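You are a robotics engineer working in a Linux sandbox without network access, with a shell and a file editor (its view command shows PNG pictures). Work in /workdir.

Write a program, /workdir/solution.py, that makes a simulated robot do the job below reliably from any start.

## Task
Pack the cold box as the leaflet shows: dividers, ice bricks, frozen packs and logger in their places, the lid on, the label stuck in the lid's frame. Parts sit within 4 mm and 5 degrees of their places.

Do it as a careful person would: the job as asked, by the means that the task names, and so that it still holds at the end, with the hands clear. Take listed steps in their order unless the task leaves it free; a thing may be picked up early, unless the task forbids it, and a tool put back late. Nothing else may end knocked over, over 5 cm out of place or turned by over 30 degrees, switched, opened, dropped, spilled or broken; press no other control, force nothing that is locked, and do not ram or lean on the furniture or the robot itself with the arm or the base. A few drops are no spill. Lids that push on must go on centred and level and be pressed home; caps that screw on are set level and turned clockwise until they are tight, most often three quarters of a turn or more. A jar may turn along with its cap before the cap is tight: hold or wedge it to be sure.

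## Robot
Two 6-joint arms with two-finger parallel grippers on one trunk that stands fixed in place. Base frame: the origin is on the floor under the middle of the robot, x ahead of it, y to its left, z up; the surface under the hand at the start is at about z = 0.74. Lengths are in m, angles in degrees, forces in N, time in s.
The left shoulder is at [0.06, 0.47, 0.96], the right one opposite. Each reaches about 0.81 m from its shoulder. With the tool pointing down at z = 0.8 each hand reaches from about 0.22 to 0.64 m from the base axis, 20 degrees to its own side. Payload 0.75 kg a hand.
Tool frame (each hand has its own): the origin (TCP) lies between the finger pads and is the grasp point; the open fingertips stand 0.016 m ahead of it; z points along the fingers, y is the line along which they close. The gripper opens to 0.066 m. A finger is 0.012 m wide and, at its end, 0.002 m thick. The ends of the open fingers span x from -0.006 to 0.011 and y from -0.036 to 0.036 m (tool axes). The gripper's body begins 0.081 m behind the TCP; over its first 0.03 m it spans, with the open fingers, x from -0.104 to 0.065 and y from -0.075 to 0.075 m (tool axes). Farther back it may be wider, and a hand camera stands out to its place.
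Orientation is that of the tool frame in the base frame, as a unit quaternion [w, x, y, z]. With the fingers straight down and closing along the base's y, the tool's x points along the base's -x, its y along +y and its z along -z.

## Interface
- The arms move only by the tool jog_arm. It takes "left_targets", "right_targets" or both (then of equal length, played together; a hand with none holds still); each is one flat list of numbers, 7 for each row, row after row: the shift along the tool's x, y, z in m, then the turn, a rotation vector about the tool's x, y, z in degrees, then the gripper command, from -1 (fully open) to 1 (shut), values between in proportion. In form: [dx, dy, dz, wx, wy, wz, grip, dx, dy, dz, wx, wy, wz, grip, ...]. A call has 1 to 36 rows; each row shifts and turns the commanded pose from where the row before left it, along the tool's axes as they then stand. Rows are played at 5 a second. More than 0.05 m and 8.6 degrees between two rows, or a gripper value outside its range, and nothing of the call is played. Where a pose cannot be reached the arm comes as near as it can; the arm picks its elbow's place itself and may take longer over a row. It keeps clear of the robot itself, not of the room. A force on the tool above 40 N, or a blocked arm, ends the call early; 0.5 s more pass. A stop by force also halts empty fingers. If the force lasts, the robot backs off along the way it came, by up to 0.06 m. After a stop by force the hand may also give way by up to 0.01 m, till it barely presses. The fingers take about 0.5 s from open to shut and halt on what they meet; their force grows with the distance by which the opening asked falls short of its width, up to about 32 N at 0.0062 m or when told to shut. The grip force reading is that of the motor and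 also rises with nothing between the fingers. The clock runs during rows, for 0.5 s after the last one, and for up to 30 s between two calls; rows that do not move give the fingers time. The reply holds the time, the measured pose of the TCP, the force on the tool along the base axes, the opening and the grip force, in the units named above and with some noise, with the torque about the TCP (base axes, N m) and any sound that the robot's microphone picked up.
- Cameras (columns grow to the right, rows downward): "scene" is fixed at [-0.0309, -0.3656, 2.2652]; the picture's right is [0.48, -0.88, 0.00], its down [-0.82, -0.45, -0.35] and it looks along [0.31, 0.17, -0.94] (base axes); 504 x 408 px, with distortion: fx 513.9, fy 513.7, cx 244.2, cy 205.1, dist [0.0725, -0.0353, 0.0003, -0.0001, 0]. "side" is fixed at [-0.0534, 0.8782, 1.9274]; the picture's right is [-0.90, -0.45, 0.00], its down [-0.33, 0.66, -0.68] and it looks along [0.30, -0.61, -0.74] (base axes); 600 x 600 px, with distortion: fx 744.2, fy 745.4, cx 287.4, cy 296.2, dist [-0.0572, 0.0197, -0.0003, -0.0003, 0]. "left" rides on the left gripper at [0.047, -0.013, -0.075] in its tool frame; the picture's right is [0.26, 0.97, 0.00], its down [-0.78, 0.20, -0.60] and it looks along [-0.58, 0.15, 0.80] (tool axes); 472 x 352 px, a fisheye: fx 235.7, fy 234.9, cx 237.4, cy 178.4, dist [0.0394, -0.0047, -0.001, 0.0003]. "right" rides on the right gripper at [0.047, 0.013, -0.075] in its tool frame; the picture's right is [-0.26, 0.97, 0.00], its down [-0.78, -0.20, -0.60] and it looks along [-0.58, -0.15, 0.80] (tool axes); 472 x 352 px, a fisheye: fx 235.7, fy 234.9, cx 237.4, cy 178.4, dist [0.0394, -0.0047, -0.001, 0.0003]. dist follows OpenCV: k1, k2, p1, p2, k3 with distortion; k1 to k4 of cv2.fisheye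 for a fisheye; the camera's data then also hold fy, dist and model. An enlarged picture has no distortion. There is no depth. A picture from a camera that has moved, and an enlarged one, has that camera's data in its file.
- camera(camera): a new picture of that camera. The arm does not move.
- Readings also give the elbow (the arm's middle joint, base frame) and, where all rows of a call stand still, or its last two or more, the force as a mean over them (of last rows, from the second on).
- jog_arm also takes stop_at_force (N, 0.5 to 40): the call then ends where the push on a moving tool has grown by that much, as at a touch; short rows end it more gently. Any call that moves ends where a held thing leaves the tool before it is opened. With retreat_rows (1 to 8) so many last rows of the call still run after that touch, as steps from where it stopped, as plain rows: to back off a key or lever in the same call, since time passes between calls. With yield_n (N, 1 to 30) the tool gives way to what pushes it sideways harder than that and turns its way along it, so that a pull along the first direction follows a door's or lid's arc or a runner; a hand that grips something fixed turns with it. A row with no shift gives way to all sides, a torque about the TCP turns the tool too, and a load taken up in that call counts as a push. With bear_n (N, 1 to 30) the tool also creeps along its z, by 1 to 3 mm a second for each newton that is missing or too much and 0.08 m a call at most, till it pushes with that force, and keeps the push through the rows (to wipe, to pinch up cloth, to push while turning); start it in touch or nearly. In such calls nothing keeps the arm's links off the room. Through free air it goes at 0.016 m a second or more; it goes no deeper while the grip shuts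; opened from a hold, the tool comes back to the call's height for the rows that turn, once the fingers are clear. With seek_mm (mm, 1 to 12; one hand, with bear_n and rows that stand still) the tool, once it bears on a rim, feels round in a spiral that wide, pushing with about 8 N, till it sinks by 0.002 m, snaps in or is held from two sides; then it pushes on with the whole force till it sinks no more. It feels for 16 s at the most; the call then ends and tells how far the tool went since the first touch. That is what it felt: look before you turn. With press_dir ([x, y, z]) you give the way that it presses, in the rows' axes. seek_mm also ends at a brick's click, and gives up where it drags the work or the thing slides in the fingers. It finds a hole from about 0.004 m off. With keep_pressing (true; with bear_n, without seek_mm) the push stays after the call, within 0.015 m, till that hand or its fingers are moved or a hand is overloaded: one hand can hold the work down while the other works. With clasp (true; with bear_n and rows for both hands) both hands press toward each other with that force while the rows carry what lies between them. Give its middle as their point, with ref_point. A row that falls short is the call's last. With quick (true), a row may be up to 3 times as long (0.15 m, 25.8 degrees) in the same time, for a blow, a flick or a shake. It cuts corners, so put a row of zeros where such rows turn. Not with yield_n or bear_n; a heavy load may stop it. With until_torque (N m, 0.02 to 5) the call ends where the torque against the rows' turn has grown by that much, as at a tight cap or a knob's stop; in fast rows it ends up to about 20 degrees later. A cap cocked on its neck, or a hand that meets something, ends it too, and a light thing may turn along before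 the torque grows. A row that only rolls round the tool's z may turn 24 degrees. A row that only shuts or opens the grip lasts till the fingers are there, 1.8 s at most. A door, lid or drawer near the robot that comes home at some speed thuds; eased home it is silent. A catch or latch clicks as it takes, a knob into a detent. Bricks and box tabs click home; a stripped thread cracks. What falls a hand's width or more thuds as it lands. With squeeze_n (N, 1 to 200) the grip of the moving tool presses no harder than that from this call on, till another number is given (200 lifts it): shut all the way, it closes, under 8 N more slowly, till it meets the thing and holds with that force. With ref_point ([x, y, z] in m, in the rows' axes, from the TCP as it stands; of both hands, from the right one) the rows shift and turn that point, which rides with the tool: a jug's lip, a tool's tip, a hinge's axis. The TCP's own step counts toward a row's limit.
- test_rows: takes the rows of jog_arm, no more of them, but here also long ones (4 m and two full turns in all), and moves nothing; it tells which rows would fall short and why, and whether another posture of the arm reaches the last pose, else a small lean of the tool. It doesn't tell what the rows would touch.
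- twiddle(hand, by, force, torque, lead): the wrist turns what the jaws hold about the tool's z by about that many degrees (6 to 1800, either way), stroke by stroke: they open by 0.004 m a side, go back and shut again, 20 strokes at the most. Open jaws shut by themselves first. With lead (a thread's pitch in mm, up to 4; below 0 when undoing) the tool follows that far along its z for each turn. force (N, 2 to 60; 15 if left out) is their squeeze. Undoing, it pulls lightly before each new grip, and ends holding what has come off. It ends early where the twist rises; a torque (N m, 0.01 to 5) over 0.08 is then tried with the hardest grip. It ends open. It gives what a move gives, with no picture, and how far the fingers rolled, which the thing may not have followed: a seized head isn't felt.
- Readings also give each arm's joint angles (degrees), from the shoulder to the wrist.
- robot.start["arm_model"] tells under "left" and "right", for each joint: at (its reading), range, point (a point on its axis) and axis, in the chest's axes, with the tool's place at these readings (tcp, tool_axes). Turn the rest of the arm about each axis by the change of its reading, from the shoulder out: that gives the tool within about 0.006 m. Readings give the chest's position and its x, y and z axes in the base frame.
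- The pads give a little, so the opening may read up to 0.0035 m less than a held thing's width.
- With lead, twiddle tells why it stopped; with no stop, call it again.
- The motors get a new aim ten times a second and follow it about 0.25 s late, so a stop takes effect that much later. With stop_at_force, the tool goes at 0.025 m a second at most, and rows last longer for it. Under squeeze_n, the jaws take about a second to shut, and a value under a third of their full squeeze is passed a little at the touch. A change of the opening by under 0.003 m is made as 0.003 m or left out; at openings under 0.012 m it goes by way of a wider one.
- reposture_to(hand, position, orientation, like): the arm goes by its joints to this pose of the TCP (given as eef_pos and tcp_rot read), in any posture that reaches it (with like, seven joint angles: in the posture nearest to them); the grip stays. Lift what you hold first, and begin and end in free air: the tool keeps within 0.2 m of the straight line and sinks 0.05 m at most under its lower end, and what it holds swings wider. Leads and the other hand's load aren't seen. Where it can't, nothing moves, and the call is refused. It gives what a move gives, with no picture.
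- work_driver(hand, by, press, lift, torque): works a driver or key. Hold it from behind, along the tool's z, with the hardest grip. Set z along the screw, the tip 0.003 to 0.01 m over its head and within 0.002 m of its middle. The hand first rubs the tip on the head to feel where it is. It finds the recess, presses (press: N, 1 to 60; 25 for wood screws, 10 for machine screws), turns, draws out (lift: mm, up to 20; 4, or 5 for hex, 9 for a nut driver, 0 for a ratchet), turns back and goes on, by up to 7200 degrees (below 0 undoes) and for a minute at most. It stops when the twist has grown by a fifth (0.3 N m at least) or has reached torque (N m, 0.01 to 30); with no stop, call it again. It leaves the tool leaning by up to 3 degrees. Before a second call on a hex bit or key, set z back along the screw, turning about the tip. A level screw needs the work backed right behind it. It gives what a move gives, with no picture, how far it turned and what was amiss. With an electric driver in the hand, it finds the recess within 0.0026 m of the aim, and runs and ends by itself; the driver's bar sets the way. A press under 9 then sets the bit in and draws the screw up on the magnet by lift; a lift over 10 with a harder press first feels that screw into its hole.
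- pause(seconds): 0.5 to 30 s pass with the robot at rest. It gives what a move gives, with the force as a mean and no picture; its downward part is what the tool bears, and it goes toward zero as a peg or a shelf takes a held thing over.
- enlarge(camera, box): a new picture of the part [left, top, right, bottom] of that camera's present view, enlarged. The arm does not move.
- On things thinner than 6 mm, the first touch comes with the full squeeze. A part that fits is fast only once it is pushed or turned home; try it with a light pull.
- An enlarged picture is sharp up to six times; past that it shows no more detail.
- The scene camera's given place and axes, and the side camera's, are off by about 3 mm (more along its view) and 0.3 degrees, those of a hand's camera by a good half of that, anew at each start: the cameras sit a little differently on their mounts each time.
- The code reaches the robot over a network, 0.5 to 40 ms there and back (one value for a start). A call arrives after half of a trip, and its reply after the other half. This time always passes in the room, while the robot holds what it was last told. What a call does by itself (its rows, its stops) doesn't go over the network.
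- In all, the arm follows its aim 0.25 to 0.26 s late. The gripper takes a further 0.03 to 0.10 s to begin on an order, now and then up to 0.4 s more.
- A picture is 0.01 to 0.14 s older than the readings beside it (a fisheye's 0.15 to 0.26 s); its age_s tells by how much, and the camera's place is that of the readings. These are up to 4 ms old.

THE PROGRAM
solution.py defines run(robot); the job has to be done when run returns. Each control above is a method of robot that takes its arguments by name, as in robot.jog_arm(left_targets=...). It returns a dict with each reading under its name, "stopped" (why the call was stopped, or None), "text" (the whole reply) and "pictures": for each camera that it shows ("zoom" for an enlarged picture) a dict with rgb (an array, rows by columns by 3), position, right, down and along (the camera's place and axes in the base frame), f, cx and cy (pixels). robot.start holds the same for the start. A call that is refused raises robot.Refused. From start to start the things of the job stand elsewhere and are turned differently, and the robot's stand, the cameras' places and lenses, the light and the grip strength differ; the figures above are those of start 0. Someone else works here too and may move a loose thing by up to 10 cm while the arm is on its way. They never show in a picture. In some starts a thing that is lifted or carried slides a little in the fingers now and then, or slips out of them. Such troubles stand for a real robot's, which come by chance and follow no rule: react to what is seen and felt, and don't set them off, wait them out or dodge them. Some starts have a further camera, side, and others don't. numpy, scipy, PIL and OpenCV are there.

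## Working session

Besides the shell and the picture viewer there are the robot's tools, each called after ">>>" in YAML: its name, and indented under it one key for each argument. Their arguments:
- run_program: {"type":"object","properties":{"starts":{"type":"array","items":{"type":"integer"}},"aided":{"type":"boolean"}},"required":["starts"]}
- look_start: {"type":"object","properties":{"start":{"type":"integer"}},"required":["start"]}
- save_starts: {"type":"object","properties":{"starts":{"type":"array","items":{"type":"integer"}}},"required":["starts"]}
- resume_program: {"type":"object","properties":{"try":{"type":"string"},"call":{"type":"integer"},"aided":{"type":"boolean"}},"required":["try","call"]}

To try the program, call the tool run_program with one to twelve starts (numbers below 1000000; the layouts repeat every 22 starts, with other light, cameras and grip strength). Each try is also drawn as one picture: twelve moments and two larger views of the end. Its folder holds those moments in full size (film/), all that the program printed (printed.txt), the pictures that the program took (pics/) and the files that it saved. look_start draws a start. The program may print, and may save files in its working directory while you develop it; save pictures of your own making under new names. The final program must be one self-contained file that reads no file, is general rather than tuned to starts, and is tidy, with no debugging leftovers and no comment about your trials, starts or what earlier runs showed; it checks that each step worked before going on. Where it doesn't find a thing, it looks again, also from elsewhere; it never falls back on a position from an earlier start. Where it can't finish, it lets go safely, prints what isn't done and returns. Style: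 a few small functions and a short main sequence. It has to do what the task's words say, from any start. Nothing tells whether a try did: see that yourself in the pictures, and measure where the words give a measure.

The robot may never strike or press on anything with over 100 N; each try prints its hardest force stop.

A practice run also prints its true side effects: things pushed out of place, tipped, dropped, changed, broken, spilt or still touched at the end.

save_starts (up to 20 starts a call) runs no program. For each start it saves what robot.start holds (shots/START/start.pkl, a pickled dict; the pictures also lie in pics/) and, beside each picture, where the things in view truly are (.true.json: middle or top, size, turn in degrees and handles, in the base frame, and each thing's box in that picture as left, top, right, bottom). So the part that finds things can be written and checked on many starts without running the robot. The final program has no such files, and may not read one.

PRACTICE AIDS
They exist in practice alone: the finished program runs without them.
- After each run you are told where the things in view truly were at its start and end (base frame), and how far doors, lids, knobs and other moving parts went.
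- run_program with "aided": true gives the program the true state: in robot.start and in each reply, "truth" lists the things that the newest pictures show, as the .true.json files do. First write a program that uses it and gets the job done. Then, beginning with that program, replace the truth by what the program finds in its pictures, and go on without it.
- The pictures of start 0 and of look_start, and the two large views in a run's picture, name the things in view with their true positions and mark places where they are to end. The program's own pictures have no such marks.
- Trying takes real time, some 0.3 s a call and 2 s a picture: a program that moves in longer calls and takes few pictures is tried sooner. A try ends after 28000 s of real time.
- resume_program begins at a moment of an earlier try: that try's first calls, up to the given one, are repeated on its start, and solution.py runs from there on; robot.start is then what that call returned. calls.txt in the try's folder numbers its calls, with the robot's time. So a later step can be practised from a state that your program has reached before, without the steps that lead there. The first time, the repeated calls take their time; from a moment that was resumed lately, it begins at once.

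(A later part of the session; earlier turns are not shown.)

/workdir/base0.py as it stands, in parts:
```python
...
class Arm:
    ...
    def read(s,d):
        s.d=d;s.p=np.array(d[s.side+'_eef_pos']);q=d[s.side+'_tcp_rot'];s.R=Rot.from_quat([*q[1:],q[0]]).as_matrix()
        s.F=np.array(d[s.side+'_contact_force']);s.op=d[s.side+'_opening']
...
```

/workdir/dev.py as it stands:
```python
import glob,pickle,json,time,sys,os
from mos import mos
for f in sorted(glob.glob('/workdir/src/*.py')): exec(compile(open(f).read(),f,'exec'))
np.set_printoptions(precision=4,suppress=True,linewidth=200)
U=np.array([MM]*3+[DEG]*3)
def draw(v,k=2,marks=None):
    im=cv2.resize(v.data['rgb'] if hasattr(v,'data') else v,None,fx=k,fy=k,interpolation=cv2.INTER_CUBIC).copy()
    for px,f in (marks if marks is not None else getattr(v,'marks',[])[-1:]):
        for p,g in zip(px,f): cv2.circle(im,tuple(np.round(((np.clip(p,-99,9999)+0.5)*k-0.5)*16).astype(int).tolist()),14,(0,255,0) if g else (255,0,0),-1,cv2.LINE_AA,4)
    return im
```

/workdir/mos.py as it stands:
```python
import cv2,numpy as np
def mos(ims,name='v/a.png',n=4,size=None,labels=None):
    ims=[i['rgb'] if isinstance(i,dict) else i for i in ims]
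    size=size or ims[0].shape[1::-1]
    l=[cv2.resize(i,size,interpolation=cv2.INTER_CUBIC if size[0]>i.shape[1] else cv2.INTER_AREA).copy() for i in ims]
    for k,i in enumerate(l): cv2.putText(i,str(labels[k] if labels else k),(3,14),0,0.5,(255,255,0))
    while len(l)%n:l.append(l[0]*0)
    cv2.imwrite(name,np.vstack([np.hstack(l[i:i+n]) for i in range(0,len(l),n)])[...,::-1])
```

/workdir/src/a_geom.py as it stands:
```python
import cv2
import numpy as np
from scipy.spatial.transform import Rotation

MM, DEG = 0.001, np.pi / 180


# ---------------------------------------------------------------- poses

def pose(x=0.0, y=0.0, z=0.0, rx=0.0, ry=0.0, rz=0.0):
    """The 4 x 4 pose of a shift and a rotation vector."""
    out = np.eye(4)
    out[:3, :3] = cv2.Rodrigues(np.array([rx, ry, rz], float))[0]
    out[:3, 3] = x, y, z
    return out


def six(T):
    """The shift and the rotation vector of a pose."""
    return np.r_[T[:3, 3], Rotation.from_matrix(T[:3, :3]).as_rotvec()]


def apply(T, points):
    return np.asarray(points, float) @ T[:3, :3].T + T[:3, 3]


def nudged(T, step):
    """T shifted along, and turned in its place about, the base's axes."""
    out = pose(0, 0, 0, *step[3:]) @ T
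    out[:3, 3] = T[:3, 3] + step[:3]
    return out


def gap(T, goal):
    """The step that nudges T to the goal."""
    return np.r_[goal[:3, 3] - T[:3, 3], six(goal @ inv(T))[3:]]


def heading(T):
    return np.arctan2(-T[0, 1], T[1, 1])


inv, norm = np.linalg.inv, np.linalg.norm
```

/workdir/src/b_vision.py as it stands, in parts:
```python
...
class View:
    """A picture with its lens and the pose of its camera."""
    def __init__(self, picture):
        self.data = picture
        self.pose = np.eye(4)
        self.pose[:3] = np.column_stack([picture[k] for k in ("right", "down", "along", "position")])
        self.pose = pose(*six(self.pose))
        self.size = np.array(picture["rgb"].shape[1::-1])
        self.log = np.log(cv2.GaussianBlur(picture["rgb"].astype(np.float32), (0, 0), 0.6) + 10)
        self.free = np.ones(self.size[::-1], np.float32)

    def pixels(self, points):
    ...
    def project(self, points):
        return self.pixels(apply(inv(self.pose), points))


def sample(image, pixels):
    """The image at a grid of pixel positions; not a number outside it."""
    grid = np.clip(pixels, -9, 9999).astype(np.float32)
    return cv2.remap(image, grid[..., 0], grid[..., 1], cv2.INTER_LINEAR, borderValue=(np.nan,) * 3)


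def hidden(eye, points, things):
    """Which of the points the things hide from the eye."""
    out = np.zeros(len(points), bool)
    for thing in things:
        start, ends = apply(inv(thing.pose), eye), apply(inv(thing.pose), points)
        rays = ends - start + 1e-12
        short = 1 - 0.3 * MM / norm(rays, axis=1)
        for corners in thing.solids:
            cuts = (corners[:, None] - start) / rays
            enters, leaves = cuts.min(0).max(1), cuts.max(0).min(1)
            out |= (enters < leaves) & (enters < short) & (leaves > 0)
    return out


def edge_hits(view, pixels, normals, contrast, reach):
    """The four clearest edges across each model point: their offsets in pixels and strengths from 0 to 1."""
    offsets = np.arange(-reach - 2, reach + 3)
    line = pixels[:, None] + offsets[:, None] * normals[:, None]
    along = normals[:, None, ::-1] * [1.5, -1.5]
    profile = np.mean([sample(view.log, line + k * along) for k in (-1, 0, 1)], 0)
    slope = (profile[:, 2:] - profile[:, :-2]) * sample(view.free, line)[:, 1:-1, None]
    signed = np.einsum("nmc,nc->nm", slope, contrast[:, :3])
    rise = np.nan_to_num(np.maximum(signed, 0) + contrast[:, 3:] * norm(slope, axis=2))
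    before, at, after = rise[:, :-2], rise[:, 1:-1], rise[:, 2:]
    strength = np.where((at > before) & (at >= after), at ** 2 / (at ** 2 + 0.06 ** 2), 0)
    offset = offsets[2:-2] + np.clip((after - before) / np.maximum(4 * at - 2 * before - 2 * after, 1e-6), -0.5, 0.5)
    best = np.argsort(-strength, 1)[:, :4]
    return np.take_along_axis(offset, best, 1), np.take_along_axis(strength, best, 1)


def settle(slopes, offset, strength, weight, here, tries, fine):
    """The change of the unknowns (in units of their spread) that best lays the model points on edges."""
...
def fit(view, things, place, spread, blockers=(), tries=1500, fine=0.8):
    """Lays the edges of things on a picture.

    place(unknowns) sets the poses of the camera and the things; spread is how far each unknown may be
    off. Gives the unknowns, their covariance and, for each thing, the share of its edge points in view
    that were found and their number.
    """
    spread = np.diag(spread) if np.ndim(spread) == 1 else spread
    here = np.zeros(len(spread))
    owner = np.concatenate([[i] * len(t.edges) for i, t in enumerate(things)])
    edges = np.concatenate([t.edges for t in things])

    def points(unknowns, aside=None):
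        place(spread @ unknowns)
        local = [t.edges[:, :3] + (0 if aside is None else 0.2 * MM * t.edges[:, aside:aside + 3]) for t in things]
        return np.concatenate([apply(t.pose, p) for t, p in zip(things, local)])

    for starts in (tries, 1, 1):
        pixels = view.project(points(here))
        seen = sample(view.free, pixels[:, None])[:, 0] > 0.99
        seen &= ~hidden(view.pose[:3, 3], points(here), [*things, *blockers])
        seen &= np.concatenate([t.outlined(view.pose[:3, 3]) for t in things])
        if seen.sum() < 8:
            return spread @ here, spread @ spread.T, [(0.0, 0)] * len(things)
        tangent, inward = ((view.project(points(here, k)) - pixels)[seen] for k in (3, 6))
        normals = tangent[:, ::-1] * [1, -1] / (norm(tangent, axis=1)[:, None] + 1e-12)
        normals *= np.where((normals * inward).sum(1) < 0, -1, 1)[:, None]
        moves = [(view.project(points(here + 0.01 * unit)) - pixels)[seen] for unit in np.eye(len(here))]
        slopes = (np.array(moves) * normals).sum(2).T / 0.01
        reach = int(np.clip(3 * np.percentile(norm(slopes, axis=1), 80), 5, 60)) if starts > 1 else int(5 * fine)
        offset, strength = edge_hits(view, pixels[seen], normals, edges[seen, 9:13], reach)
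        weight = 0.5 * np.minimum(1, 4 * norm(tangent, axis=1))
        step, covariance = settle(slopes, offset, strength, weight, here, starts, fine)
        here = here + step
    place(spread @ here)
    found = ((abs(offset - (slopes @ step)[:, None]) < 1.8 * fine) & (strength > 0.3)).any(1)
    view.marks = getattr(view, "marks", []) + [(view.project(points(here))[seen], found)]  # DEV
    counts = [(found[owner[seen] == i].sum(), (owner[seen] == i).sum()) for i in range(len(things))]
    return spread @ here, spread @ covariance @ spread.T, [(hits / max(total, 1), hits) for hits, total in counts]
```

View /workdir/v/a.png

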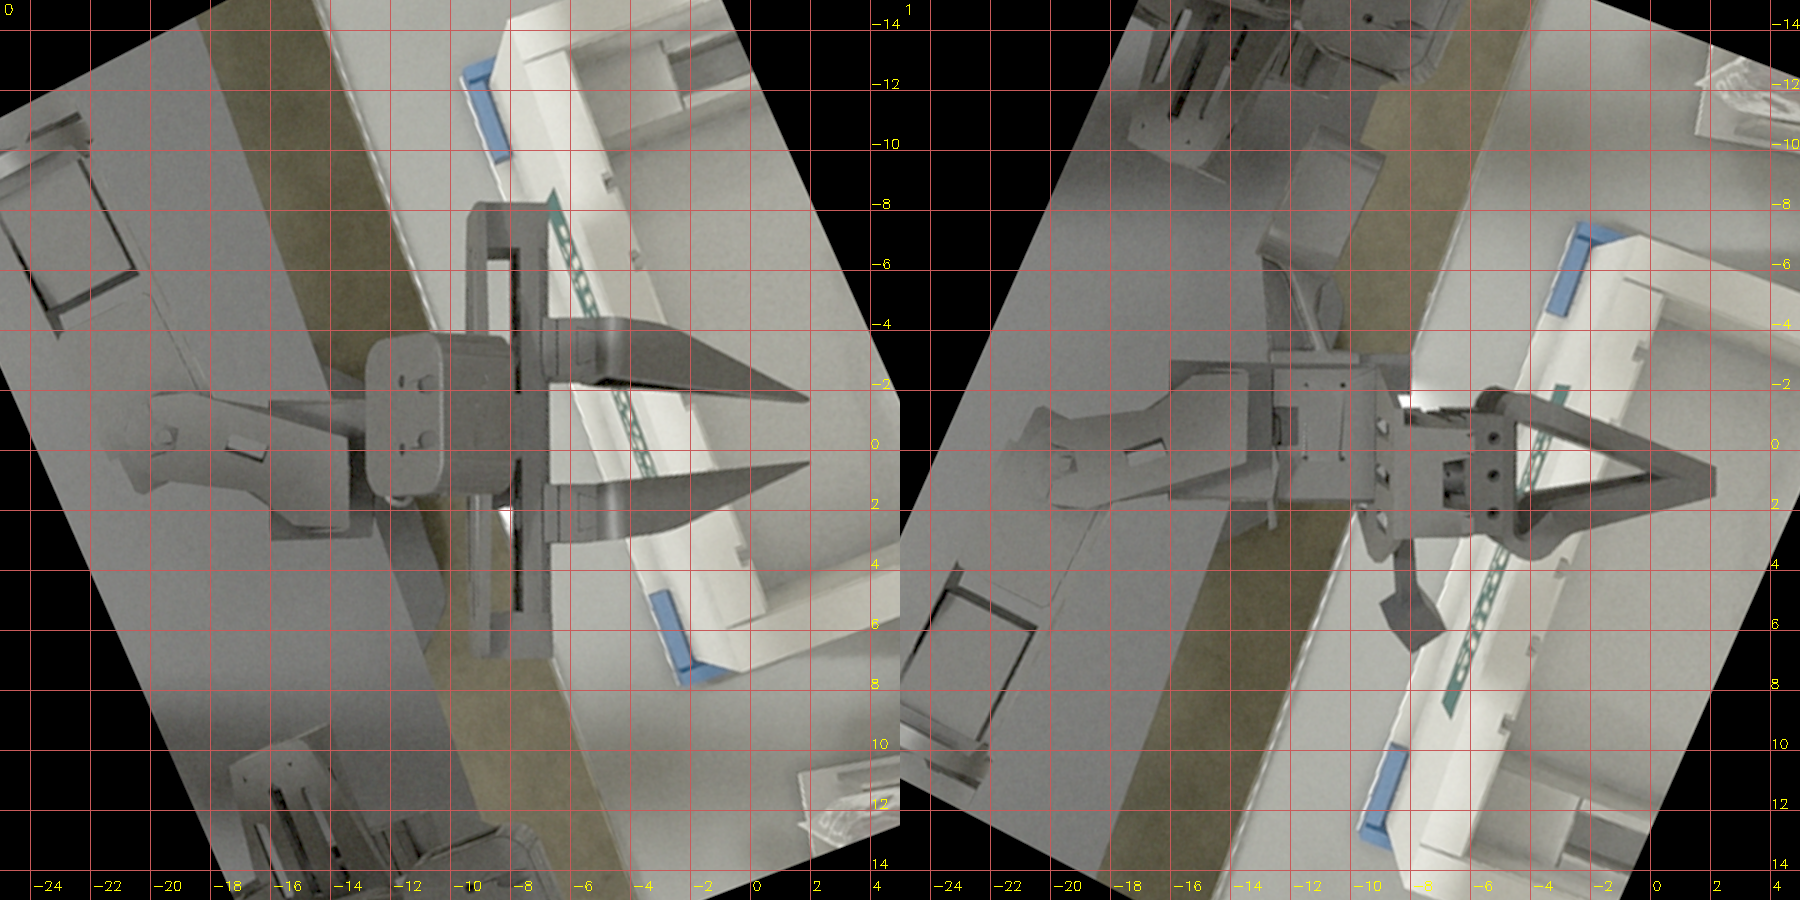

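View /workdir/v/b.png

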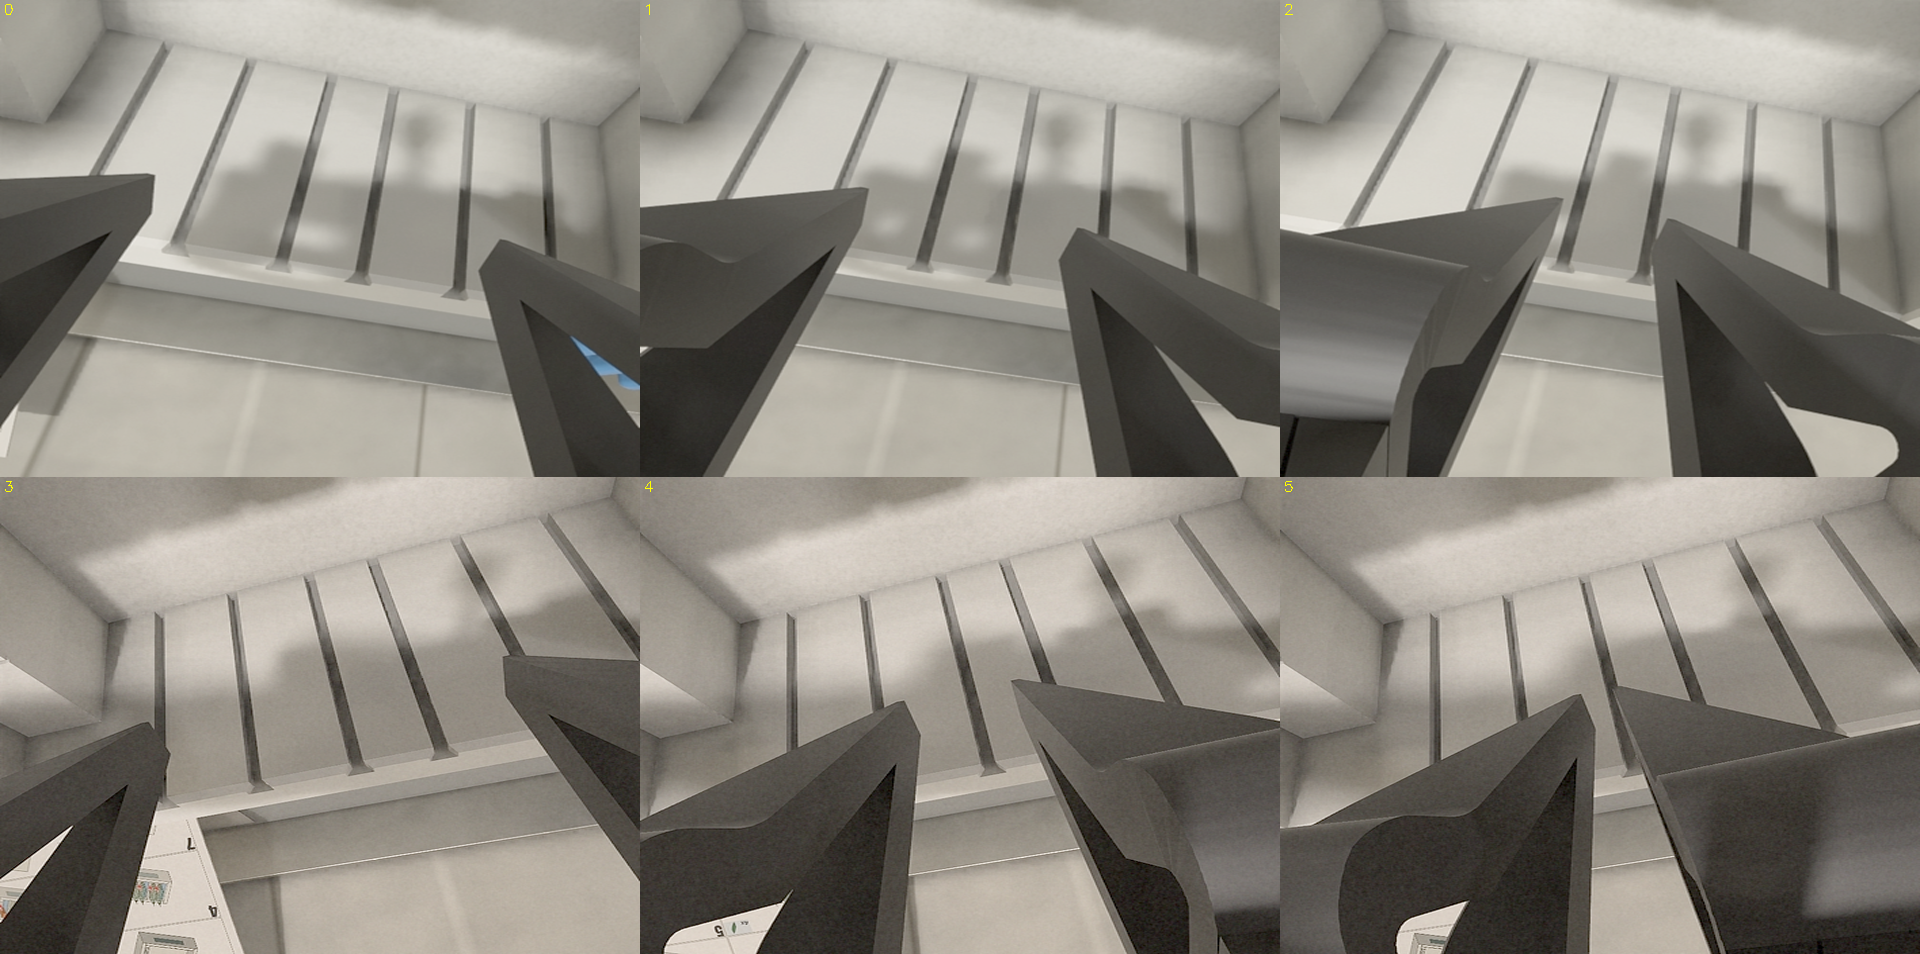

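```bash
cd /workdir; sed -i 's/^from scipy.spatial.transform/from scipy.spatial import ConvexHull\n&/; s/^import cv2/from itertools import product\n\nimport cv2/' src/a_geom.py
python3 - <<'EOF'
s=open('src/b_vision.py').read()
a=s.index('def hidden');b=s.index('def edge_hits')
s=s[:a]+s[b:]
s=s.replace('''        self.free = np.ones(self.size[::-1], np.float32)
''','''        if picture.get("model") == "fisheye":
            rows, columns = np.indices(self.log.shape[:2])
            self.log[np.hypot(columns - picture["cx"], rows - picture["cy"]) > 1.09 * picture["f"]] = np.nan
''').replace('''slope = (profile[:, 2:] - profile[:, :-2]) * sample(view.free, line)[:, 1:-1, None]''','slope = profile[:, 2:] - profile[:, :-2]')
a=s.index('    spread = np.diag(spread)')
s=s[:a]+'''    spread = np.diag(spread) if np.ndim(spread) == 1 else spread
    here = np.zeros(len(spread))

    def shown(unknowns, aside=0):
        place(spread @ unknowns)
        points = [e[:, :3] + bool(aside) * 0.2 * MM * e[:, aside:aside + 3] for e in edges]
        return view.project(np.concatenate([apply(t.pose, p) for t, p in zip(things, points)]))

    for starts in (tries, 1, 1):
        place(spread @ here)
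        edges = [t.outline(view, [*things, *blockers]) for t in things]
        owner = np.repeat(np.arange(len(things)), [len(e) for e in edges])
        if len(owner) < 8:
            return spread @ here, spread @ spread.T, [(0.0, 0)] * len(things)
        pixels = shown(here)
        tangent, inward = shown(here, 3) - pixels, shown(here, 6) - pixels
        normals = tangent[:, ::-1] * [1, -1] / (norm(tangent, axis=1)[:, None] + 1e-12)
        normals *= np.where((normals * inward).sum(1) < 0, -1, 1)[:, None]
        moves = np.array([shown(here + 0.01 * unit) - pixels for unit in np.eye(len(here))])
        slopes = (moves * normals).sum(2).T / 0.01
        reach = int(np.clip(3 * np.percentile(norm(slopes, axis=1), 80), 5, 60)) if starts > 1 else int(5 * fine)
        offset, strength = edge_hits(view, pixels, normals, np.concatenate(edges)[:, 9:13], reach)
        weight = 0.5 * np.minimum(1, 4 * norm(tangent, axis=1)) * np.array([t.weight for t in things])[owner]
        step, covariance = settle(slopes, offset, strength, weight, here, starts, fine)
        here = here + step
    place(spread @ here)
    found = ((abs(offset - (slopes @ step)[:, None]) < 1.8 * fine) & (strength > 0.3)).any(1)
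    view.marks = getattr(view, "marks", []) + [(shown(here), found)]  # DEV
    hits = np.bincount(owner, found, len(things))
    return spread @ here, spread @ covariance @ spread.T, [(h / max(len(e), 1), h) for h, e in zip(hits, edges)]
'''
open('src/b_vision.py','w').write(s)
EOF
cat > src/c_things.py <<'EOF'


# ---------------------------------------------------------------- the things and their edges

TABLE, RIM, FLOOR = 0.740, 0.905, 0.765
GROOVES = np.array([109, 71, 33, 3, -35, -73]) * MM

# How the inner side of an edge differs from the outer: in log red, green and blue, and in any way.
BRIGHT, DARK, ANY = (0.33, 0.33, 0.33, 0), (-0.33, -0.33, -0.33, 0), (0, 0, 0, 0.5)
WARM, BLUE = (1, 0, -1, 0), (-0.7, 0, 0.7, 0)


def line(a, b, inward, contrast, faces=(0,) * 6, radius=0.0, pitch=4 * MM):
    """Points along an edge: place, tangent, inward direction, contrast, normals of the faces beside it, radius."""
    a, b = np.array(a, float), np.array(b, float)
    count = max(1, round(norm(b - a) / pitch))
    rest = np.r_[(b - a) / norm(b - a), inward, contrast, faces, radius]
    return [np.r_[a + (b - a) * (i + 0.5) / count, rest] for i in range(count)]


def rectangle(half_x, half_y, z, contrast, x=0.0, y=0.0):
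    out = []
    for s in (-1, 1):
        out += line((x + s * half_x, y - half_y, z), (x + s * half_x, y + half_y, z), (-s, 0, 0), contrast)
        out += line((x - half_x, y + s * half_y, z), (x + half_x, y + s * half_y, z), (0, -s, 0), contrast)
    return out


def prism(profile, half, contrast, radius=0.0, y=0.0):
    """The edges and the corners of an anticlockwise (x, z) profile drawn out along y, grown by the radius."""
    edges, across = [], np.array([0, 1.0, 0])
    ring = np.array([(x, y, z) for x, z in profile])
    normals = np.cross(across, np.roll(ring, -1, 0) - ring)
    normals /= norm(normals, axis=1)[:, None]
    for a, b, normal, before in zip(ring, np.roll(ring, -1, 0), normals, np.roll(normals, 1, 0)):
        edges += line(a - half * across, a + half * across, -normal - before, contrast, (*normal, *before), radius)
        for side in (across, -across):
            edges += line(a + half * side, b + half * side, -normal - side, contrast, (*normal, *side), radius)
    grown = radius * np.r_[np.eye(3), -np.eye(3)]
    return edges, [a + s * half * across + g for a in ring for s in (-1, 1) for g in grown]


def block(half_x, half_y, top, bottom, contrast, radius, y=0.0):
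    x, high, low = half_x - radius, top - radius, bottom + radius
    return prism([(-x, low), (x, low), (x, high), (-x, high)], half_y - radius, contrast, radius, y)


def corners(a, b):
    return list(product(*zip(a, b)))


class Thing:
    """Something with a pose, edges to find it by and convex solids that hide what lies behind it.

    Its frame lies in the middle of its top, with z up.
    """

    def __init__(self, name, edges, solids, weight=1.0):
        self.name, self.pose, self.weight = name, np.eye(4), weight
        self.edges = np.array(edges).reshape(-1, 20)
        self.solids = [np.unique(ConvexHull(s).equations.round(6), axis=0) + [0, 0, 0, 0.2 * MM] for s in solids]

    def hides(self, eye, points):
        start = apply(inv(self.pose), eye)
        rays = apply(inv(self.pose), points) - start
        out = np.zeros(len(points), bool)
        for planes in self.solids:
            speed = rays @ planes[:, :3].T + 1e-12
            cuts = -(planes[:, :3] @ start + planes[:, 3]) / speed
            enters, leaves = np.where(speed < 0, cuts, 0).max(1), np.where(speed > 0, cuts, 1).min(1)
            out |= enters < leaves
        return out

    def outline(self, view, blockers):
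        """The edge points that the view shows; an edge between two faces counts where it is a silhouette."""
        eye = view.pose[:3, 3]
        rays = apply(inv(self.pose), eye) - self.edges[:, :3]
        lift = self.edges[:, 19]
        keep = ((rays * self.edges[:, 13:16]).sum(1) - lift) * ((rays * self.edges[:, 16:19]).sum(1) - lift) <= 0
        edges, rays = self.edges[keep], rays[keep]
        tangent, radius = edges[:, 3:6], edges[:, 19:]
        rays -= tangent * (rays * tangent).sum(1)[:, None]
        far = norm(rays, axis=1)[:, None] + 1e-9
        aside = np.cross(rays, tangent) / far
        aside *= -np.sign((aside * edges[:, 6:9]).sum(1))[:, None]
        edges[:, :3] += radius * (aside * np.sqrt(np.maximum(1 - (radius / far) ** 2, 0)) + rays * radius / far ** 2)
        points = apply(self.pose, edges[:, :3])
        if not len(points):
            return edges
        seen = np.isfinite(sample(view.log, view.project(points)[:, None])[:, 0, 0])
        for thing in blockers:
            seen[seen] = ~thing.hides(eye, points[seen])
        return edges[seen]


def make_box():
    floor, shelf = FLOOR - RIM, -0.062
    edges = rectangle(0.100, 0.159, 0, BRIGHT) + rectangle(0.078, 0.137, -0.003, DARK)
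    edges += rectangle(0.025, 0.011, shelf - 0.003, DARK, y=-0.119)
    solids = [corners((-0.1, -0.159, -0.162), (0.1, 0.159, floor)), corners((-0.1, -0.137, floor), (0.1, -0.101, shelf - 0.003))]
    wall = [(0, floor), (0, -0.003), (0.003, 0), (0.022, 0), (0.022, floor)]
    for s in (-1, 1):
        solids.append([(s * (0.078 + out), y, z) for out, z in wall for y in (-0.159, 0.159)])
        solids.append([(x, s * (0.137 + out), z) for out, z in wall for x in (-0.1, 0.1)])
        for y in GROOVES:
            edges += line((s * 0.084, y - 0.004, 0), (s * 0.084, y + 0.004, 0), (-s, 0, 0), DARK)
            for t in (-1, 1):
                edges += line((s * 0.081, y + t * 0.005, 0), (s * 0.084, y + t * 0.005, 0), (0, -t, 0), DARK)
                edges += line((s * 0.078, y + t * 0.0025, -0.01), (s * 0.078, y + t * 0.0025, floor + 0.01), (0, -t, 0), DARK, pitch=0.01)
    return Thing("box", edges, solids)


def make_divider():
    x, cut, low = 0.0825, 0.005, -0.110
    profile = [(cut - x, low), (x - cut, low), (x, low + cut), (x, -cut), (x - cut, 0), (cut - x, 0), (-x, -cut), (-x, low + cut)]
    edges, solid = prism(profile, 0.002, WARM)
    return Thing("divider", edges + rectangle(x - cut, 0.002, 0, BRIGHT), [solid])


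def make_brick():
    edges, solid = block(0.075, 0.011, 0, -0.122, BLUE, 0.004)
    return Thing("brick", edges, [solid])


def make_logger():
    edges, solid = block(0.023, 0.009, 0, -0.085, WARM, 0.003)
    return Thing("logger", edges, [solid])


def make_finger(side, g=np.zeros(8)):
    """A finger in the tool's frame as it stands when shut."""
    tip = np.array([(0.0055 + g[0], 0, 0.016), (-0.0055 - g[0], 0, 0.016), (0.0055 + g[0], 0.0015 + g[1], 0.016)]) * [1, side, 1]
    root = np.array([(0.02 + g[2], 0.004 + g[3], -0.024), (-0.02 + g[4], 0.004 + g[3], -0.024), (0.016 + g[5], 0.02 + g[6], -0.024)]) * [1, side, 1]
    n = lambda a, b, i, k: line(a, b, i, DARK, pitch=norm(np.array(a) - b) / k)
    edges = n(tip[0], tip[1], (0, 0, -1), 6) + n(tip[1], root[1], (1, 0, 0), 14) + n(tip[2], root[2], (0, -side, 0), 14)
    base = corners((-0.029, side * 0.006, -0.038), (0.029, side * 0.027, -0.07))
    return Thing("finger", edges, [[*tip, *root, *base]])
EOF
cat > t3.py <<'EOF'
from dev import *
z=pickle.load(open('runs/006_start8/log.pkl','rb'));ims=[]
def felt(rd,s):q=rd[s+'_tcp_rot'];return pose(*rd[s+'_eef_pos'],*Rotation.from_quat([*q[1:],q[0]]).as_rotvec())
x=np.zeros(14);C0=np.diag(np.r_[[2]*6,0.7,0.5,3,1,3,3,3,0.7]*MM)**2
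for rep in range(3):
  C=C0*(1 if rep==0 else 0.3);ims=[]
  for i in (1,9,3,11,5,13,7,15):
    p=z[i];s=p['cam'];v=View(p);M=inv(felt(p['read'],s))@v.pose;op=p['read'][s+'_opening']
    sides=[k for k in(-1,1) if op>0.03 or k*M[1,3]<0]
    F=[make_finger(k) for k in sides]
    def place(u):
        u=u+x;v.pose=pose(*(u[:3] if s=='left' else u[3:6]))@M
        for f,k in zip(F,sides): f.edges=make_finger(k,u[6:]).edges;f.solids=[];f.pose=pose(0,k*(op/2+u[13]),0)
    u,C,q=fit(v,F,place,np.linalg.cholesky(C),tries=4000);x=x+u;C=C+C0*0.003
    if rep==2:print(np.round(x/MM,2),np.round(q,2).ravel(),M[:3,3])
    ims.append(draw(v))
mos(ims[:6],n=3,size=(640,477))
EOF
python3 t3.py
```

```text
[-2.06  0.2   0.11 -2.69 -1.4   2.79  0.    0.    0.    0.    0.    0.    0.    0.41] [ 0.68 19.    0.64 18.  ] [ 0.0465 -0.013  -0.0752]
[-2.09  0.21  0.17 -2.67 -1.4   2.74  0.    0.    0.    0.    0.    0.    0.    0.39] [ 0.75 21.    0.78 21.  ] [ 0.0472  0.0132 -0.0748]
[-2.24  0.13  0.31 -2.8  -1.44  3.03  0.    0.    0.    0.    0.    0.    0.    0.28] [ 0.55 18.    0.59 19.  ] [ 0.0465 -0.0128 -0.0752]
[-2.17  0.11  0.16 -2.73 -1.5   2.97  0.    0.    0.    0.    0.    0.    0.    0.33] [ 0.56 18.    0.62 20.  ] [ 0.0474  0.0135 -0.0747]
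[-2.06  0.15  0.22 -2.74 -1.5   2.97  0.    0.    0.    0.    0.    0.    0.    0.33] [ 0.53 18.  ] [ 0.0464 -0.013  -0.0752]
[-2.05  0.15  0.21 -2.72 -1.49  2.96  0.    0.    0.    0.    0.    0.    0.    0.33] [ 0.56 19.  ] [ 0.0473  0.0133 -0.0748]
[-2.14  0.14  0.14 -2.72 -1.49  2.96  0.    0.    0.    0.    0.    0.    0.    0.33] [ 0.53 18.  ] [ 0.0465 -0.013  -0.075 ]
[-2.11  0.15  0.07 -2.7  -1.4   2.88  0.    0.    0.    0.    0.    0.    0.    0.36] [ 0.68 23.  ] [ 0.0474  0.0133 -0.0746]
```

View /workdir/v/a.png

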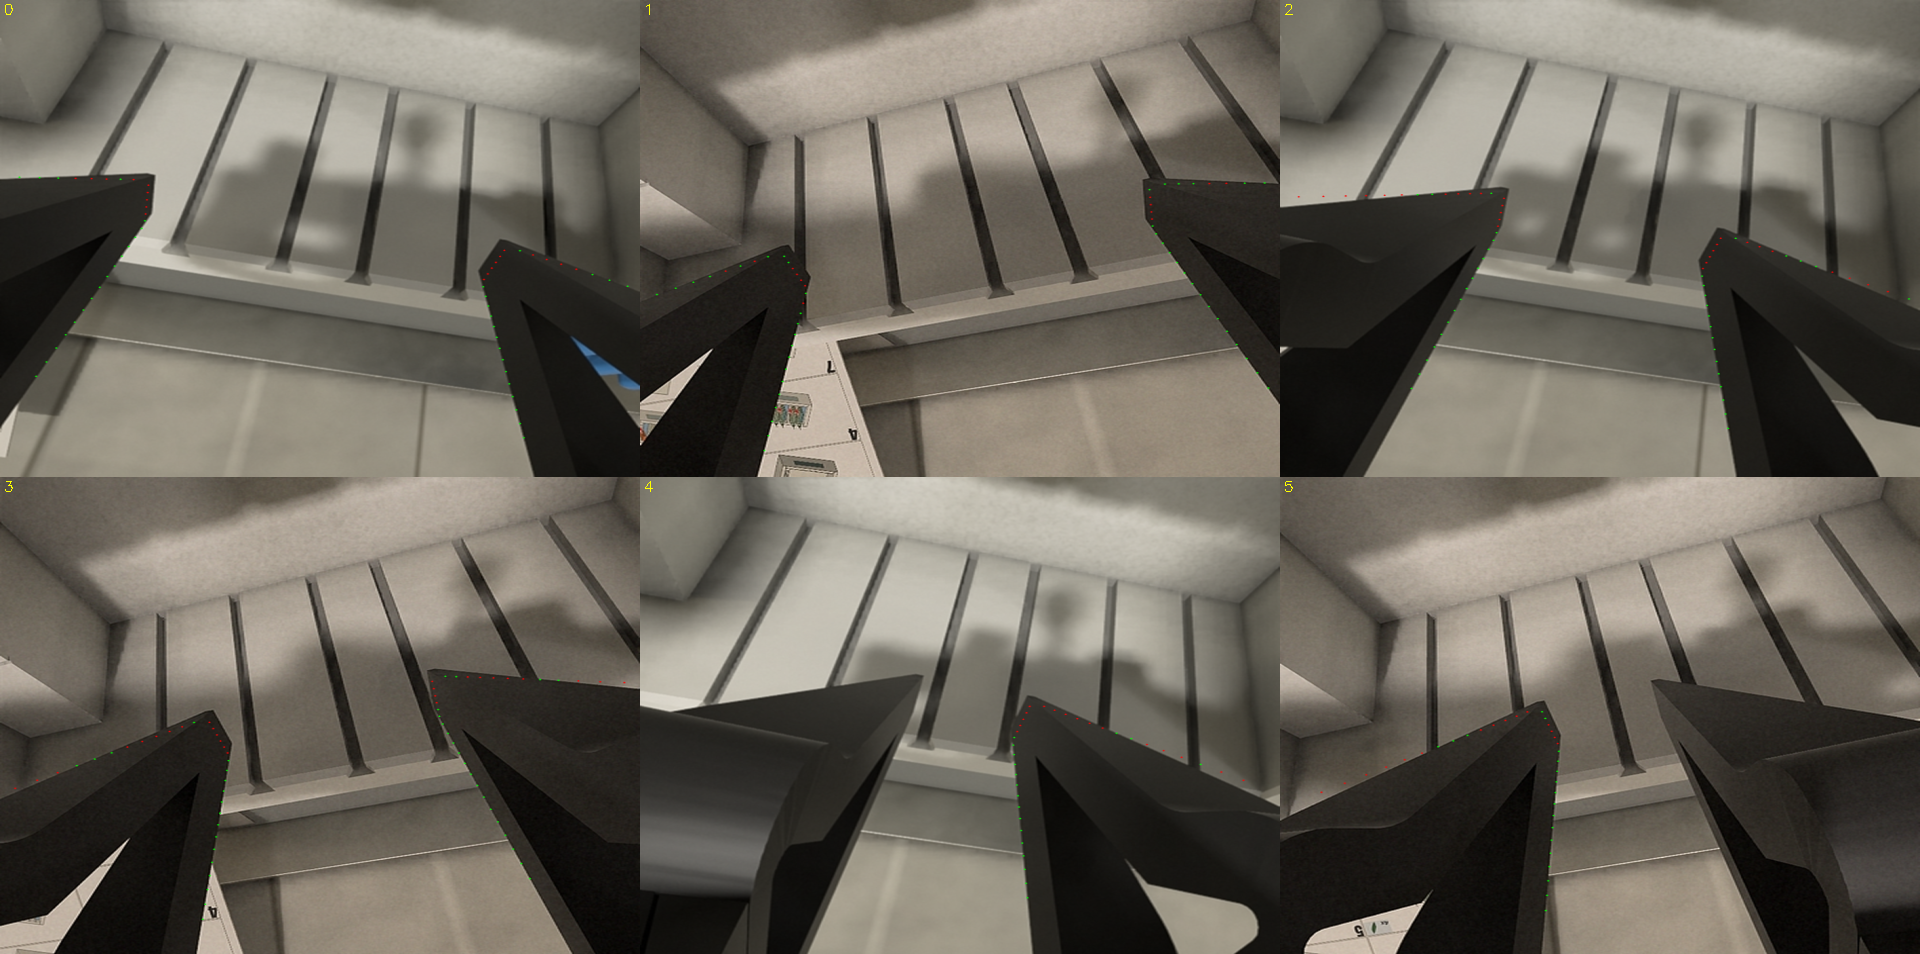

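```bash
cd /workdir; cat >> src/b_vision.py <<'EOF'


def search(view, things, arrange, middle, span, turns, cell=2 * MM):
    """The pose near the middle at which the things, set by arrange(pose), best match the picture."""
    reach, margin = round(span / cell), round(0.24 / cell)
    ticks = np.arange(-2 * (reach + margin), 2 * (reach + margin) + 1) * cell / 2
    plane = np.stack([*np.meshgrid(ticks, ticks), np.zeros((len(ticks),) * 2)], -1) + middle
    flat = cv2.GaussianBlur(sample(view.log, view.project(plane)), (0, 0), 1.0)
    slope = np.nan_to_num([cv2.Sobel(flat, -1, 1 - k, k) / 2 for k in (0, 1)])
    eye, maps, best = view.pose[:3, 3], {}, (-1, None)

    def cells(points):
        return (eye + (points - eye) * ((middle[2] - eye[2]) / (points[:, 2:] - eye[2])) - middle)[:, :2] / cell

    def strength(sector, *contrast):
        across = slope[0] * np.float32(np.cos(sector * np.pi / 12)) + slope[1] * np.float32(np.sin(sector * np.pi / 12))
        square = (across ** 2).sum(2)
        rise = np.maximum(across @ np.float32(contrast[:3]), 0) + np.float32(contrast[3]) * np.sqrt(square)
        rise *= (square / ((slope ** 2).sum((0, 3)) + 1e-9)) ** 3
        return cv2.GaussianBlur(cv2.dilate(rise ** 2 / (rise ** 2 + 0.1 ** 2), None), (0, 0), 1.0)[::2, ::2].copy()

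    for turn in turns:
        arrange(pose(*middle, rz=turn))
        score, count = np.zeros((2 * reach + 1,) * 2, np.float32), 0
        for thing in things:
            edges = thing.outline(view, things)
            at, ahead, inside = (cells(apply(thing.pose, edges[:, :3] + k * MM)) for k in (0, edges[:, 3:6], edges[:, 6:9]))
            normals = (ahead - at)[:, ::-1] * [1, -1]
            normals *= np.where((normals * (inside - at)).sum(1) < 0, -1, 1)[:, None]
            for (i, j), normal, edge in zip(np.clip(at.round().astype(int) + margin, 0, 2 * margin), normals, edges):
                key = (round(np.arctan2(normal[1], normal[0]) * 12 / np.pi) % 24, *edge[9:13])
                if key not in maps:
                    maps[key] = strength(*key)
                score += maps[key][j:j + 2 * reach + 1, i:i + 2 * reach + 1]
            count += len(edges)
        _, top, _, (i, j) = cv2.minMaxLoc(score / max(count, 1))
        if top > best[0]:
            best = top, pose(*(middle + np.array([i - reach, j - reach, 0]) * cell), rz=turn)
    return best[1]
EOF
cat > src/d_arm.py <<'EOF'


# ---------------------------------------------------------------- the arms

OPEN, STRETCH = 0.066, 0.600


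def tool(x, y, z, pitch, yaw=0.0):
    """The tool's pose with its fingers down, leant forward by pitch and turned by yaw."""
    return pose(x, y, z, rz=yaw) @ pose(ry=np.pi - pitch)


class Arm:
    """One arm. It learns from its camera how far the true pose lies from the reading, and leads each
    joint by its friction."""

    def __init__(self, robot, side):
        self.robot, self.side, self.sign = robot, side, 1 if side == "left" else -1
        self.shoulder = np.add(robot.start["chest position"], robot.start["arm_model"][side]["point"][1])
        self.read(robot.start)
        self.aim, self.asked = self.felt, OPEN
        self.mount = inv(self.felt) @ View(robot.start["pictures"][side]).pose
        self.fingers = [make_finger(1), make_finger(-1)]
        self.error = np.zeros(22)
        self.doubt = np.diag(np.r_[[2 * DEG] * 6, [1.5 * DEG] * 4, [5 * MM] * 3, [0.4 * DEG] * 3, [3 * MM] * 3, [1 * DEG] * 3] ** 2)
        self.local = np.zeros(6)
        self.bias, self.friction = np.zeros(6), np.ones(6)

    def read(self, reply):
        self.reply = reply
        w, *xyz = reply[self.side + "_tcp_rot"]
        self.felt = pose(*reply[self.side + "_eef_pos"], *Rotation.from_quat([*xyz, w]).as_rotvec())
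        self.opening, self.force = reply[self.side + "_opening"], np.array(reply[self.side + "_contact_force"])

    def stretch(self, T):
        return norm(apply(T, (0, 0, -0.2)) - self.shoulder)

    def jacobian(self, T):
        """How each joint moves the tool at this pose."""
        wrist, span = apply(T, (0, 0, -0.2)), self.stretch(T)
        out = (wrist - self.shoulder) / span
        hinge = np.cross((0, 0, 1), out) / norm(out[:2])
        along = (0.306 ** 2 - 0.3 ** 2 + span ** 2) / (2 * span)
        elbow = self.shoulder + along * out + np.sqrt(max(0.306 ** 2 - along ** 2, 1e-4)) * np.cross(out, hinge)
        forearm = (wrist - elbow) / norm(wrist - elbow)
        bend = np.cross(forearm, T[:3, 2])
        axes = np.array([(0, 0, 1), hinge, hinge, forearm, bend / (norm(bend) + 1e-9), T[:3, 2]])
        origins = np.array([self.shoulder, self.shoulder, elbow, wrist, wrist, wrist])
        return np.c_[np.cross(axes, T[:3, 3] - origins), axes].T

    def error_terms(self, T):
        """How the tool is moved by joint offsets, sag, a misplaced base and a misplaced hand."""
        joints = self.jacobian(T)
        base = np.eye(6)
        base[:3, 3:] = np.cross(np.eye(3), T[:3, 3] - (0.4, 0, 0.9)).T
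        return np.c_[joints, (joints * joints[2] / 0.3)[:, 1:5], base, np.kron(np.eye(2), T[:3, :3])]

    def offset(self, T):
        return self.error_terms(T) @ self.error + self.local

    @property
    def pose(self):
        return nudged(self.felt, self.offset(self.felt))

    def reading_for(self, goal):
        guess = goal
        for _ in range(3):
            guess = nudged(goal, -self.offset(guess))
        return guess

    def joint_gap(self, T, goal):
        joints, scale = self.jacobian(T), np.array([1, 1, 1, 0.04, 0.04, 0.04])
        return np.linalg.solve(joints.T * scale @ joints + 1e-5 * np.eye(6), joints.T * scale @ gap(T, goal))

    def dead_band(self, T):
        """How far each joint's aim has to lead before the joint follows."""
        lever = norm((apply(T, (0, 0, -0.2)) - self.shoulder)[:2])
        return np.array([0.2, 1.45 * lever, 0.46, 0.15, 0.15, 0.25]) * DEG * self.friction

    def learn_friction(self, moved):
        lead, band = self.joint_gap(self.felt, self.aim), self.dead_band(self.felt)
        slid = np.sign(moved) * (abs(moved) > np.array([0.05, 0.08, 0.1, 0.2, 0.2, 0.2]) * DEG)
        self.bias = np.where(slid, lead - slid * band, np.clip(self.bias, lead - band, lead + band)).clip(-2 * DEG, 2 * DEG)

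    def play(self, aims, **options):
        """Plays one call of aims; gives the reason if it was stopped."""
        rows = []
        for aim in aims:
            step = six(inv(self.aim) @ aim)
            rows += [*step[:3], *step[3:] / DEG, 1 - 2 * self.asked / OPEN]
            self.aim = aim
        self.read(self.robot.jog_arm(**{self.side + "_targets": [float(v) for v in rows]}, **options))
        if self.reply["stopped"] or norm(gap(self.felt, self.aim)[:3]) > 0.05:
            log("STOP", self.side, self.reply["stopped"], gap(self.felt, self.aim) / U)  # DEV
            self.aim = self.felt
        return self.reply["stopped"]

    def move(self, *goals, speed=0.15, learn=True, **options):
        """Goes in straight lines through the true poses given; gives the reason if it was stopped."""
        path = [self.felt]
        for goal in goals:
            start = path[-1]
            step = gap(start, self.reading_for(goal))
            count = int(np.ceil(1.3 * max(norm(step[:3]) / (0.2 * speed), norm(step[3:]) / (6.5 * DEG))))
            for share in np.linspace(0, 1, count + 1)[1:]:
                T = nudged(start, step * (share - 0.3 * np.sin(2 * np.pi * share) / (2 * np.pi)))
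                T[:3, 3] -= (apply(T, (0, 0, -0.2)) - self.shoulder) * max(0, 1 - STRETCH / self.stretch(T))
                path.append(T)
        aims = []
        for before, T in zip(path, path[1:]):
            way = self.joint_gap(before, T)
            aims.append(nudged(T, self.jacobian(T) @ (self.bias + self.dead_band(T) * np.tanh(way / (0.05 * DEG)))))
        aims.append(aims[-1])
        for first in range(0, len(aims), 36):
            if self.play(aims[first:first + 36], **options):
                return self.reply["stopped"]
        if learn:
            self.learn_friction(self.joint_gap(path[max(0, len(path) - 3)], self.felt))
        log(" mv", self.side[0], self.reply["t"], np.round(self.pose[:3, 3], 3), "miss", np.round(gap(goals[-1], self.pose) / U, 1), "F", self.force, "b", np.round(self.bias / DEG, 2), self.opening)  # DEV

    def settle(self, goal, within=0.8 * MM, tries=5):
        """Corrects the pose till it is that near to the goal."""
        for _ in range(tries):
            if norm(gap(self.pose, goal) * [1, 1, 0.4, 0.12, 0.12, 0.12]) < within:
                break
            self.move(goal, speed=0.03)

    def grip(self, opening, rows=4, **options):
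        self.asked = opening
        self.play([self.aim] * rows, **options)
        log(" grip", self.side[0], self.opening, self.reply[self.side + "_grasp_force"])  # DEV
EOF
cat > devtail.py <<'EOF'


import pickle, time
np.set_printoptions(precision=3, suppress=True, linewidth=250)
U = np.array([MM] * 3 + [DEG] * 3)
LOG = []
_f = open("log.txt", "w")
def log(*a):
    print(*a, file=_f, flush=True)
def keep(p, **k):
    d = dict(p, **k); d["png"] = cv2.imencode(".png", d.pop("rgb"))[1]; LOG.append(d)
def truth(d, n):
    return [t for t in d.get("truth") or [] if n in t["name"]]
EOF
cat >> dev.py <<'EOF'
def log(*a): print(*a)
def load(r):
    d=sorted(glob.glob(f'/workdir/runs/{r:03d}_*'))[0]
    z=pickle.load(open(d+'/log.pkl','rb'))
    for p in z:
        if 'png' in p: p['rgb']=cv2.imdecode(p.pop('png'),1)
    return z
def startof(r): return int(sorted(glob.glob(f'/workdir/runs/{r:03d}_*'))[0].split('start')[1].split('_')[0])
def true0(s,n): return [t for t in json.load(open(f'/workdir/shots/{s%22}/pics/000_scene.true.json'))['things'] if n in t['name']]
EOF
cat > exp1.py <<'EOF'
def zoom(robot, middle, half, cam="scene", tag=""):
    wide = View(robot.start["pictures"][cam])
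    at = wide.project(np.array(middle)); w = half / norm(middle - wide.pose[:3, 3]) * wide.data["f"] * wide.size / wide.size[1]
    box = np.r_[np.maximum(at - w, 0), np.minimum(at + w, wide.size)]
    d = robot.enlarge(camera=cam, box=[int(v) for v in box]); keep(d["pictures"]["zoom"], tag=tag, cam=cam, truth=d.get("truth"))
    return View(d["pictures"]["zoom"])
def hpic(a, tag, box=None):
    d = a.robot.enlarge(camera=a.side, box=box) if box else a.robot.camera(camera=a.side)
    p = d["pictures"]["zoom" if box else a.side]; keep(p, tag=tag, cam=a.side, felt=a.felt, op=a.opening, q=a.reply[a.side + "_joint angles"], truth=d.get("truth")); return View(p)
def run(robot):
    try: main(robot)
    finally: pickle.dump(LOG, open("log.pkl", "wb"))
EOF
cat src/*.py devtail.py exp1.py - > solution.py <<'EOF'
def main(robot):
    L, R = Arm(robot, "left"), Arm(robot, "right")
    for a in (L, R): a.move(tool(0.17, 0.17 * a.sign, 1.03, 40 * DEG))
    v = zoom(robot, np.array([0.52, 0, 0.85]), 0.3, tag="mid")
    zoom(robot, np.array([0.5, 0.32, 0.82]), 0.28, tag="lft"); zoom(robot, np.array([0.48, -0.34, 0.82]), 0.26, tag="rgt")
    box = make_box()
    def arr(T): box.pose = T
    B = search(v, [box], arr, np.array([0.41, 0, RIM]), 0.08, np.arange(-12, 12.1, 1.5) * DEG); log("box", six(B) / U)
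    zoom(robot, B[:3, 3] - (0, 0, 0.03), 0.18, tag="box"); zoom(robot, B[:3, 3] - (0, 0, 0.03), 0.19, "side", tag="boxs")
    for n, h in (("divider", 0.15), ("brick", 0.13), ("pack", 0.15), ("logger", 0.09), ("lid", 0.18), ("label", 0.1)):
        c = np.mean([t["centre"] for t in truth(robot.start, n)], 0); zoom(robot, c, h, tag=n)
        if n == "pack": zoom(robot, c, h, "side", tag="packs")
    for a in (L, R):
        s = a.sign
        a.move(B @ tool(-0.03, 0.05 * s, 0.08, 30 * DEG)); hpic(a, "cal"); hpic(a, "fing", [118, 60, 354, 236])
        a.grip(0.03); hpic(a, "fing", [118, 60, 354, 236]); a.asked = OPEN
        for g in (tool(-0.02, 0.12 * s, 0.10, 5 * DEG), tool(-0.02, -0.02 * s, 0.11, 45 * DEG), tool(0, 0.05 * s, 0.11, 40 * DEG, -80 * s * DEG), tool(-0.03, 0.1 * s, 0.1, 25 * DEG, 25 * s * DEG)):
            a.move(B @ g); a.settle(B @ g); hpic(a, "cal")
        for n in (("pack", "brick") if s > 0 else ("divider", "logger")):
            ts = truth(robot.start, n)
            for t in (ts[0], ts[-1])[:len(ts)]:
                T = pose(*t["centre"][:2], t["foot_top_z"][1], rz=(t["yaw"] + 90) * DEG)
                g = T @ tool(-0.02, 0, 0.97 - T[2, 3], 35 * DEG); a.move(g); a.settle(g); hpic(a, n)
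                if n != "logger":
                    a.move(T @ tool(-0.02, 0, 0.06, 35 * DEG)); a.settle(T @ tool(-0.02, 0, 0.06, 35 * DEG)); hpic(a, n); a.move(g)
        a.move(tool(0.4, 0.2 * a.sign, 1.03, 40 * DEG), tool(0.17, 0.17 * a.sign, 1.03, 40 * DEG))
EOF
```

```text
(no output)
```

>>> run_program:
  starts: [1]
  aided: true

```text
start 1: the program ran to its end; ended at 151 s after 143 calls; force stops 0; side effects: none; picture: runs/007_start1/film.png
truly, at the start (base frame, m): card divider middle [0.395, -0.287, 0.799], turned -81.0 degrees; card divider middle [0.402, -0.326, 0.799], turned -81.0 degrees; card divider middle [0.408, -0.366, 0.799], turned -81.0 degrees; card divider middle [0.414, -0.405, 0.799], turned -81.0 degrees; card divider middle [0.42, -0.445, 0.799], turned -81.0 degrees; card divider middle [0.427, -0.484, 0.799], turned -81.0 degrees; ice brick middle [0.575, 0.373, 0.805], turned -77.0 degrees; ice brick middle [0.588, 0.316, 0.805], turned -77.0 degrees; ice brick middle [0.601, 0.26, 0.805], turned -77.0 degrees; frozen portion pack middle [0.35, 0.403, 0.808], turned -87.0 degrees; frozen portion pack middle [0.349, 0.339, 0.808], turned -87.0 degrees; frozen portion pack middle [0.348, 0.275, 0.808], turned -87.0 degrees; frozen portion pack middle [0.348, 0.211, 0.808], turned -87.0 degrees; temperature logger middle [0.571, -0.296, 0.782], turned -87.0 degrees; cold box lid middle [0.663, 0.037, 0.765], turned -86.0 degrees; shipping label middle [0.595, -0.41, 0.815], turned -89.0 degrees
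truly, at the end (base frame, m): card divider middle [0.395, -0.287, 0.799], turned -81.0 degrees; card divider middle [0.402, -0.326, 0.799], turned -81.0 degrees; card divider middle [0.408, -0.366, 0.799], turned -81.0 degrees; card divider middle [0.414, -0.405, 0.799], turned -81.0 degrees; card divider middle [0.42, -0.445, 0.799], turned -81.0 degrees; card divider middle [0.427, -0.484, 0.799], turned -81.0 degrees; ice brick middle [0.575, 0.373, 0.805], turned -77.0 degrees; ice brick middle [0.588, 0.316, 0.805], turned -77.0 degrees; ice brick middle [0.601, 0.26, 0.805], turned -77.0 degrees; frozen portion pack middle [0.35, 0.403, 0.808], turned -87.0 degrees; frozen portion pack middle [0.349, 0.339, 0.808], turned -87.0 degrees; frozen portion pack middle [0.348, 0.275, 0.808], turned -87.0 degrees; frozen portion pack middle [0.348, 0.211, 0.808], turned -87.0 degrees; temperature logger middle [0.571, -0.296, 0.782], turned -87.0 degrees; cold box lid middle [0.663, 0.037, 0.765], turned -86.0 degrees; shipping label middle [0.595, -0.41, 0.815], turned -89.0 degrees
```

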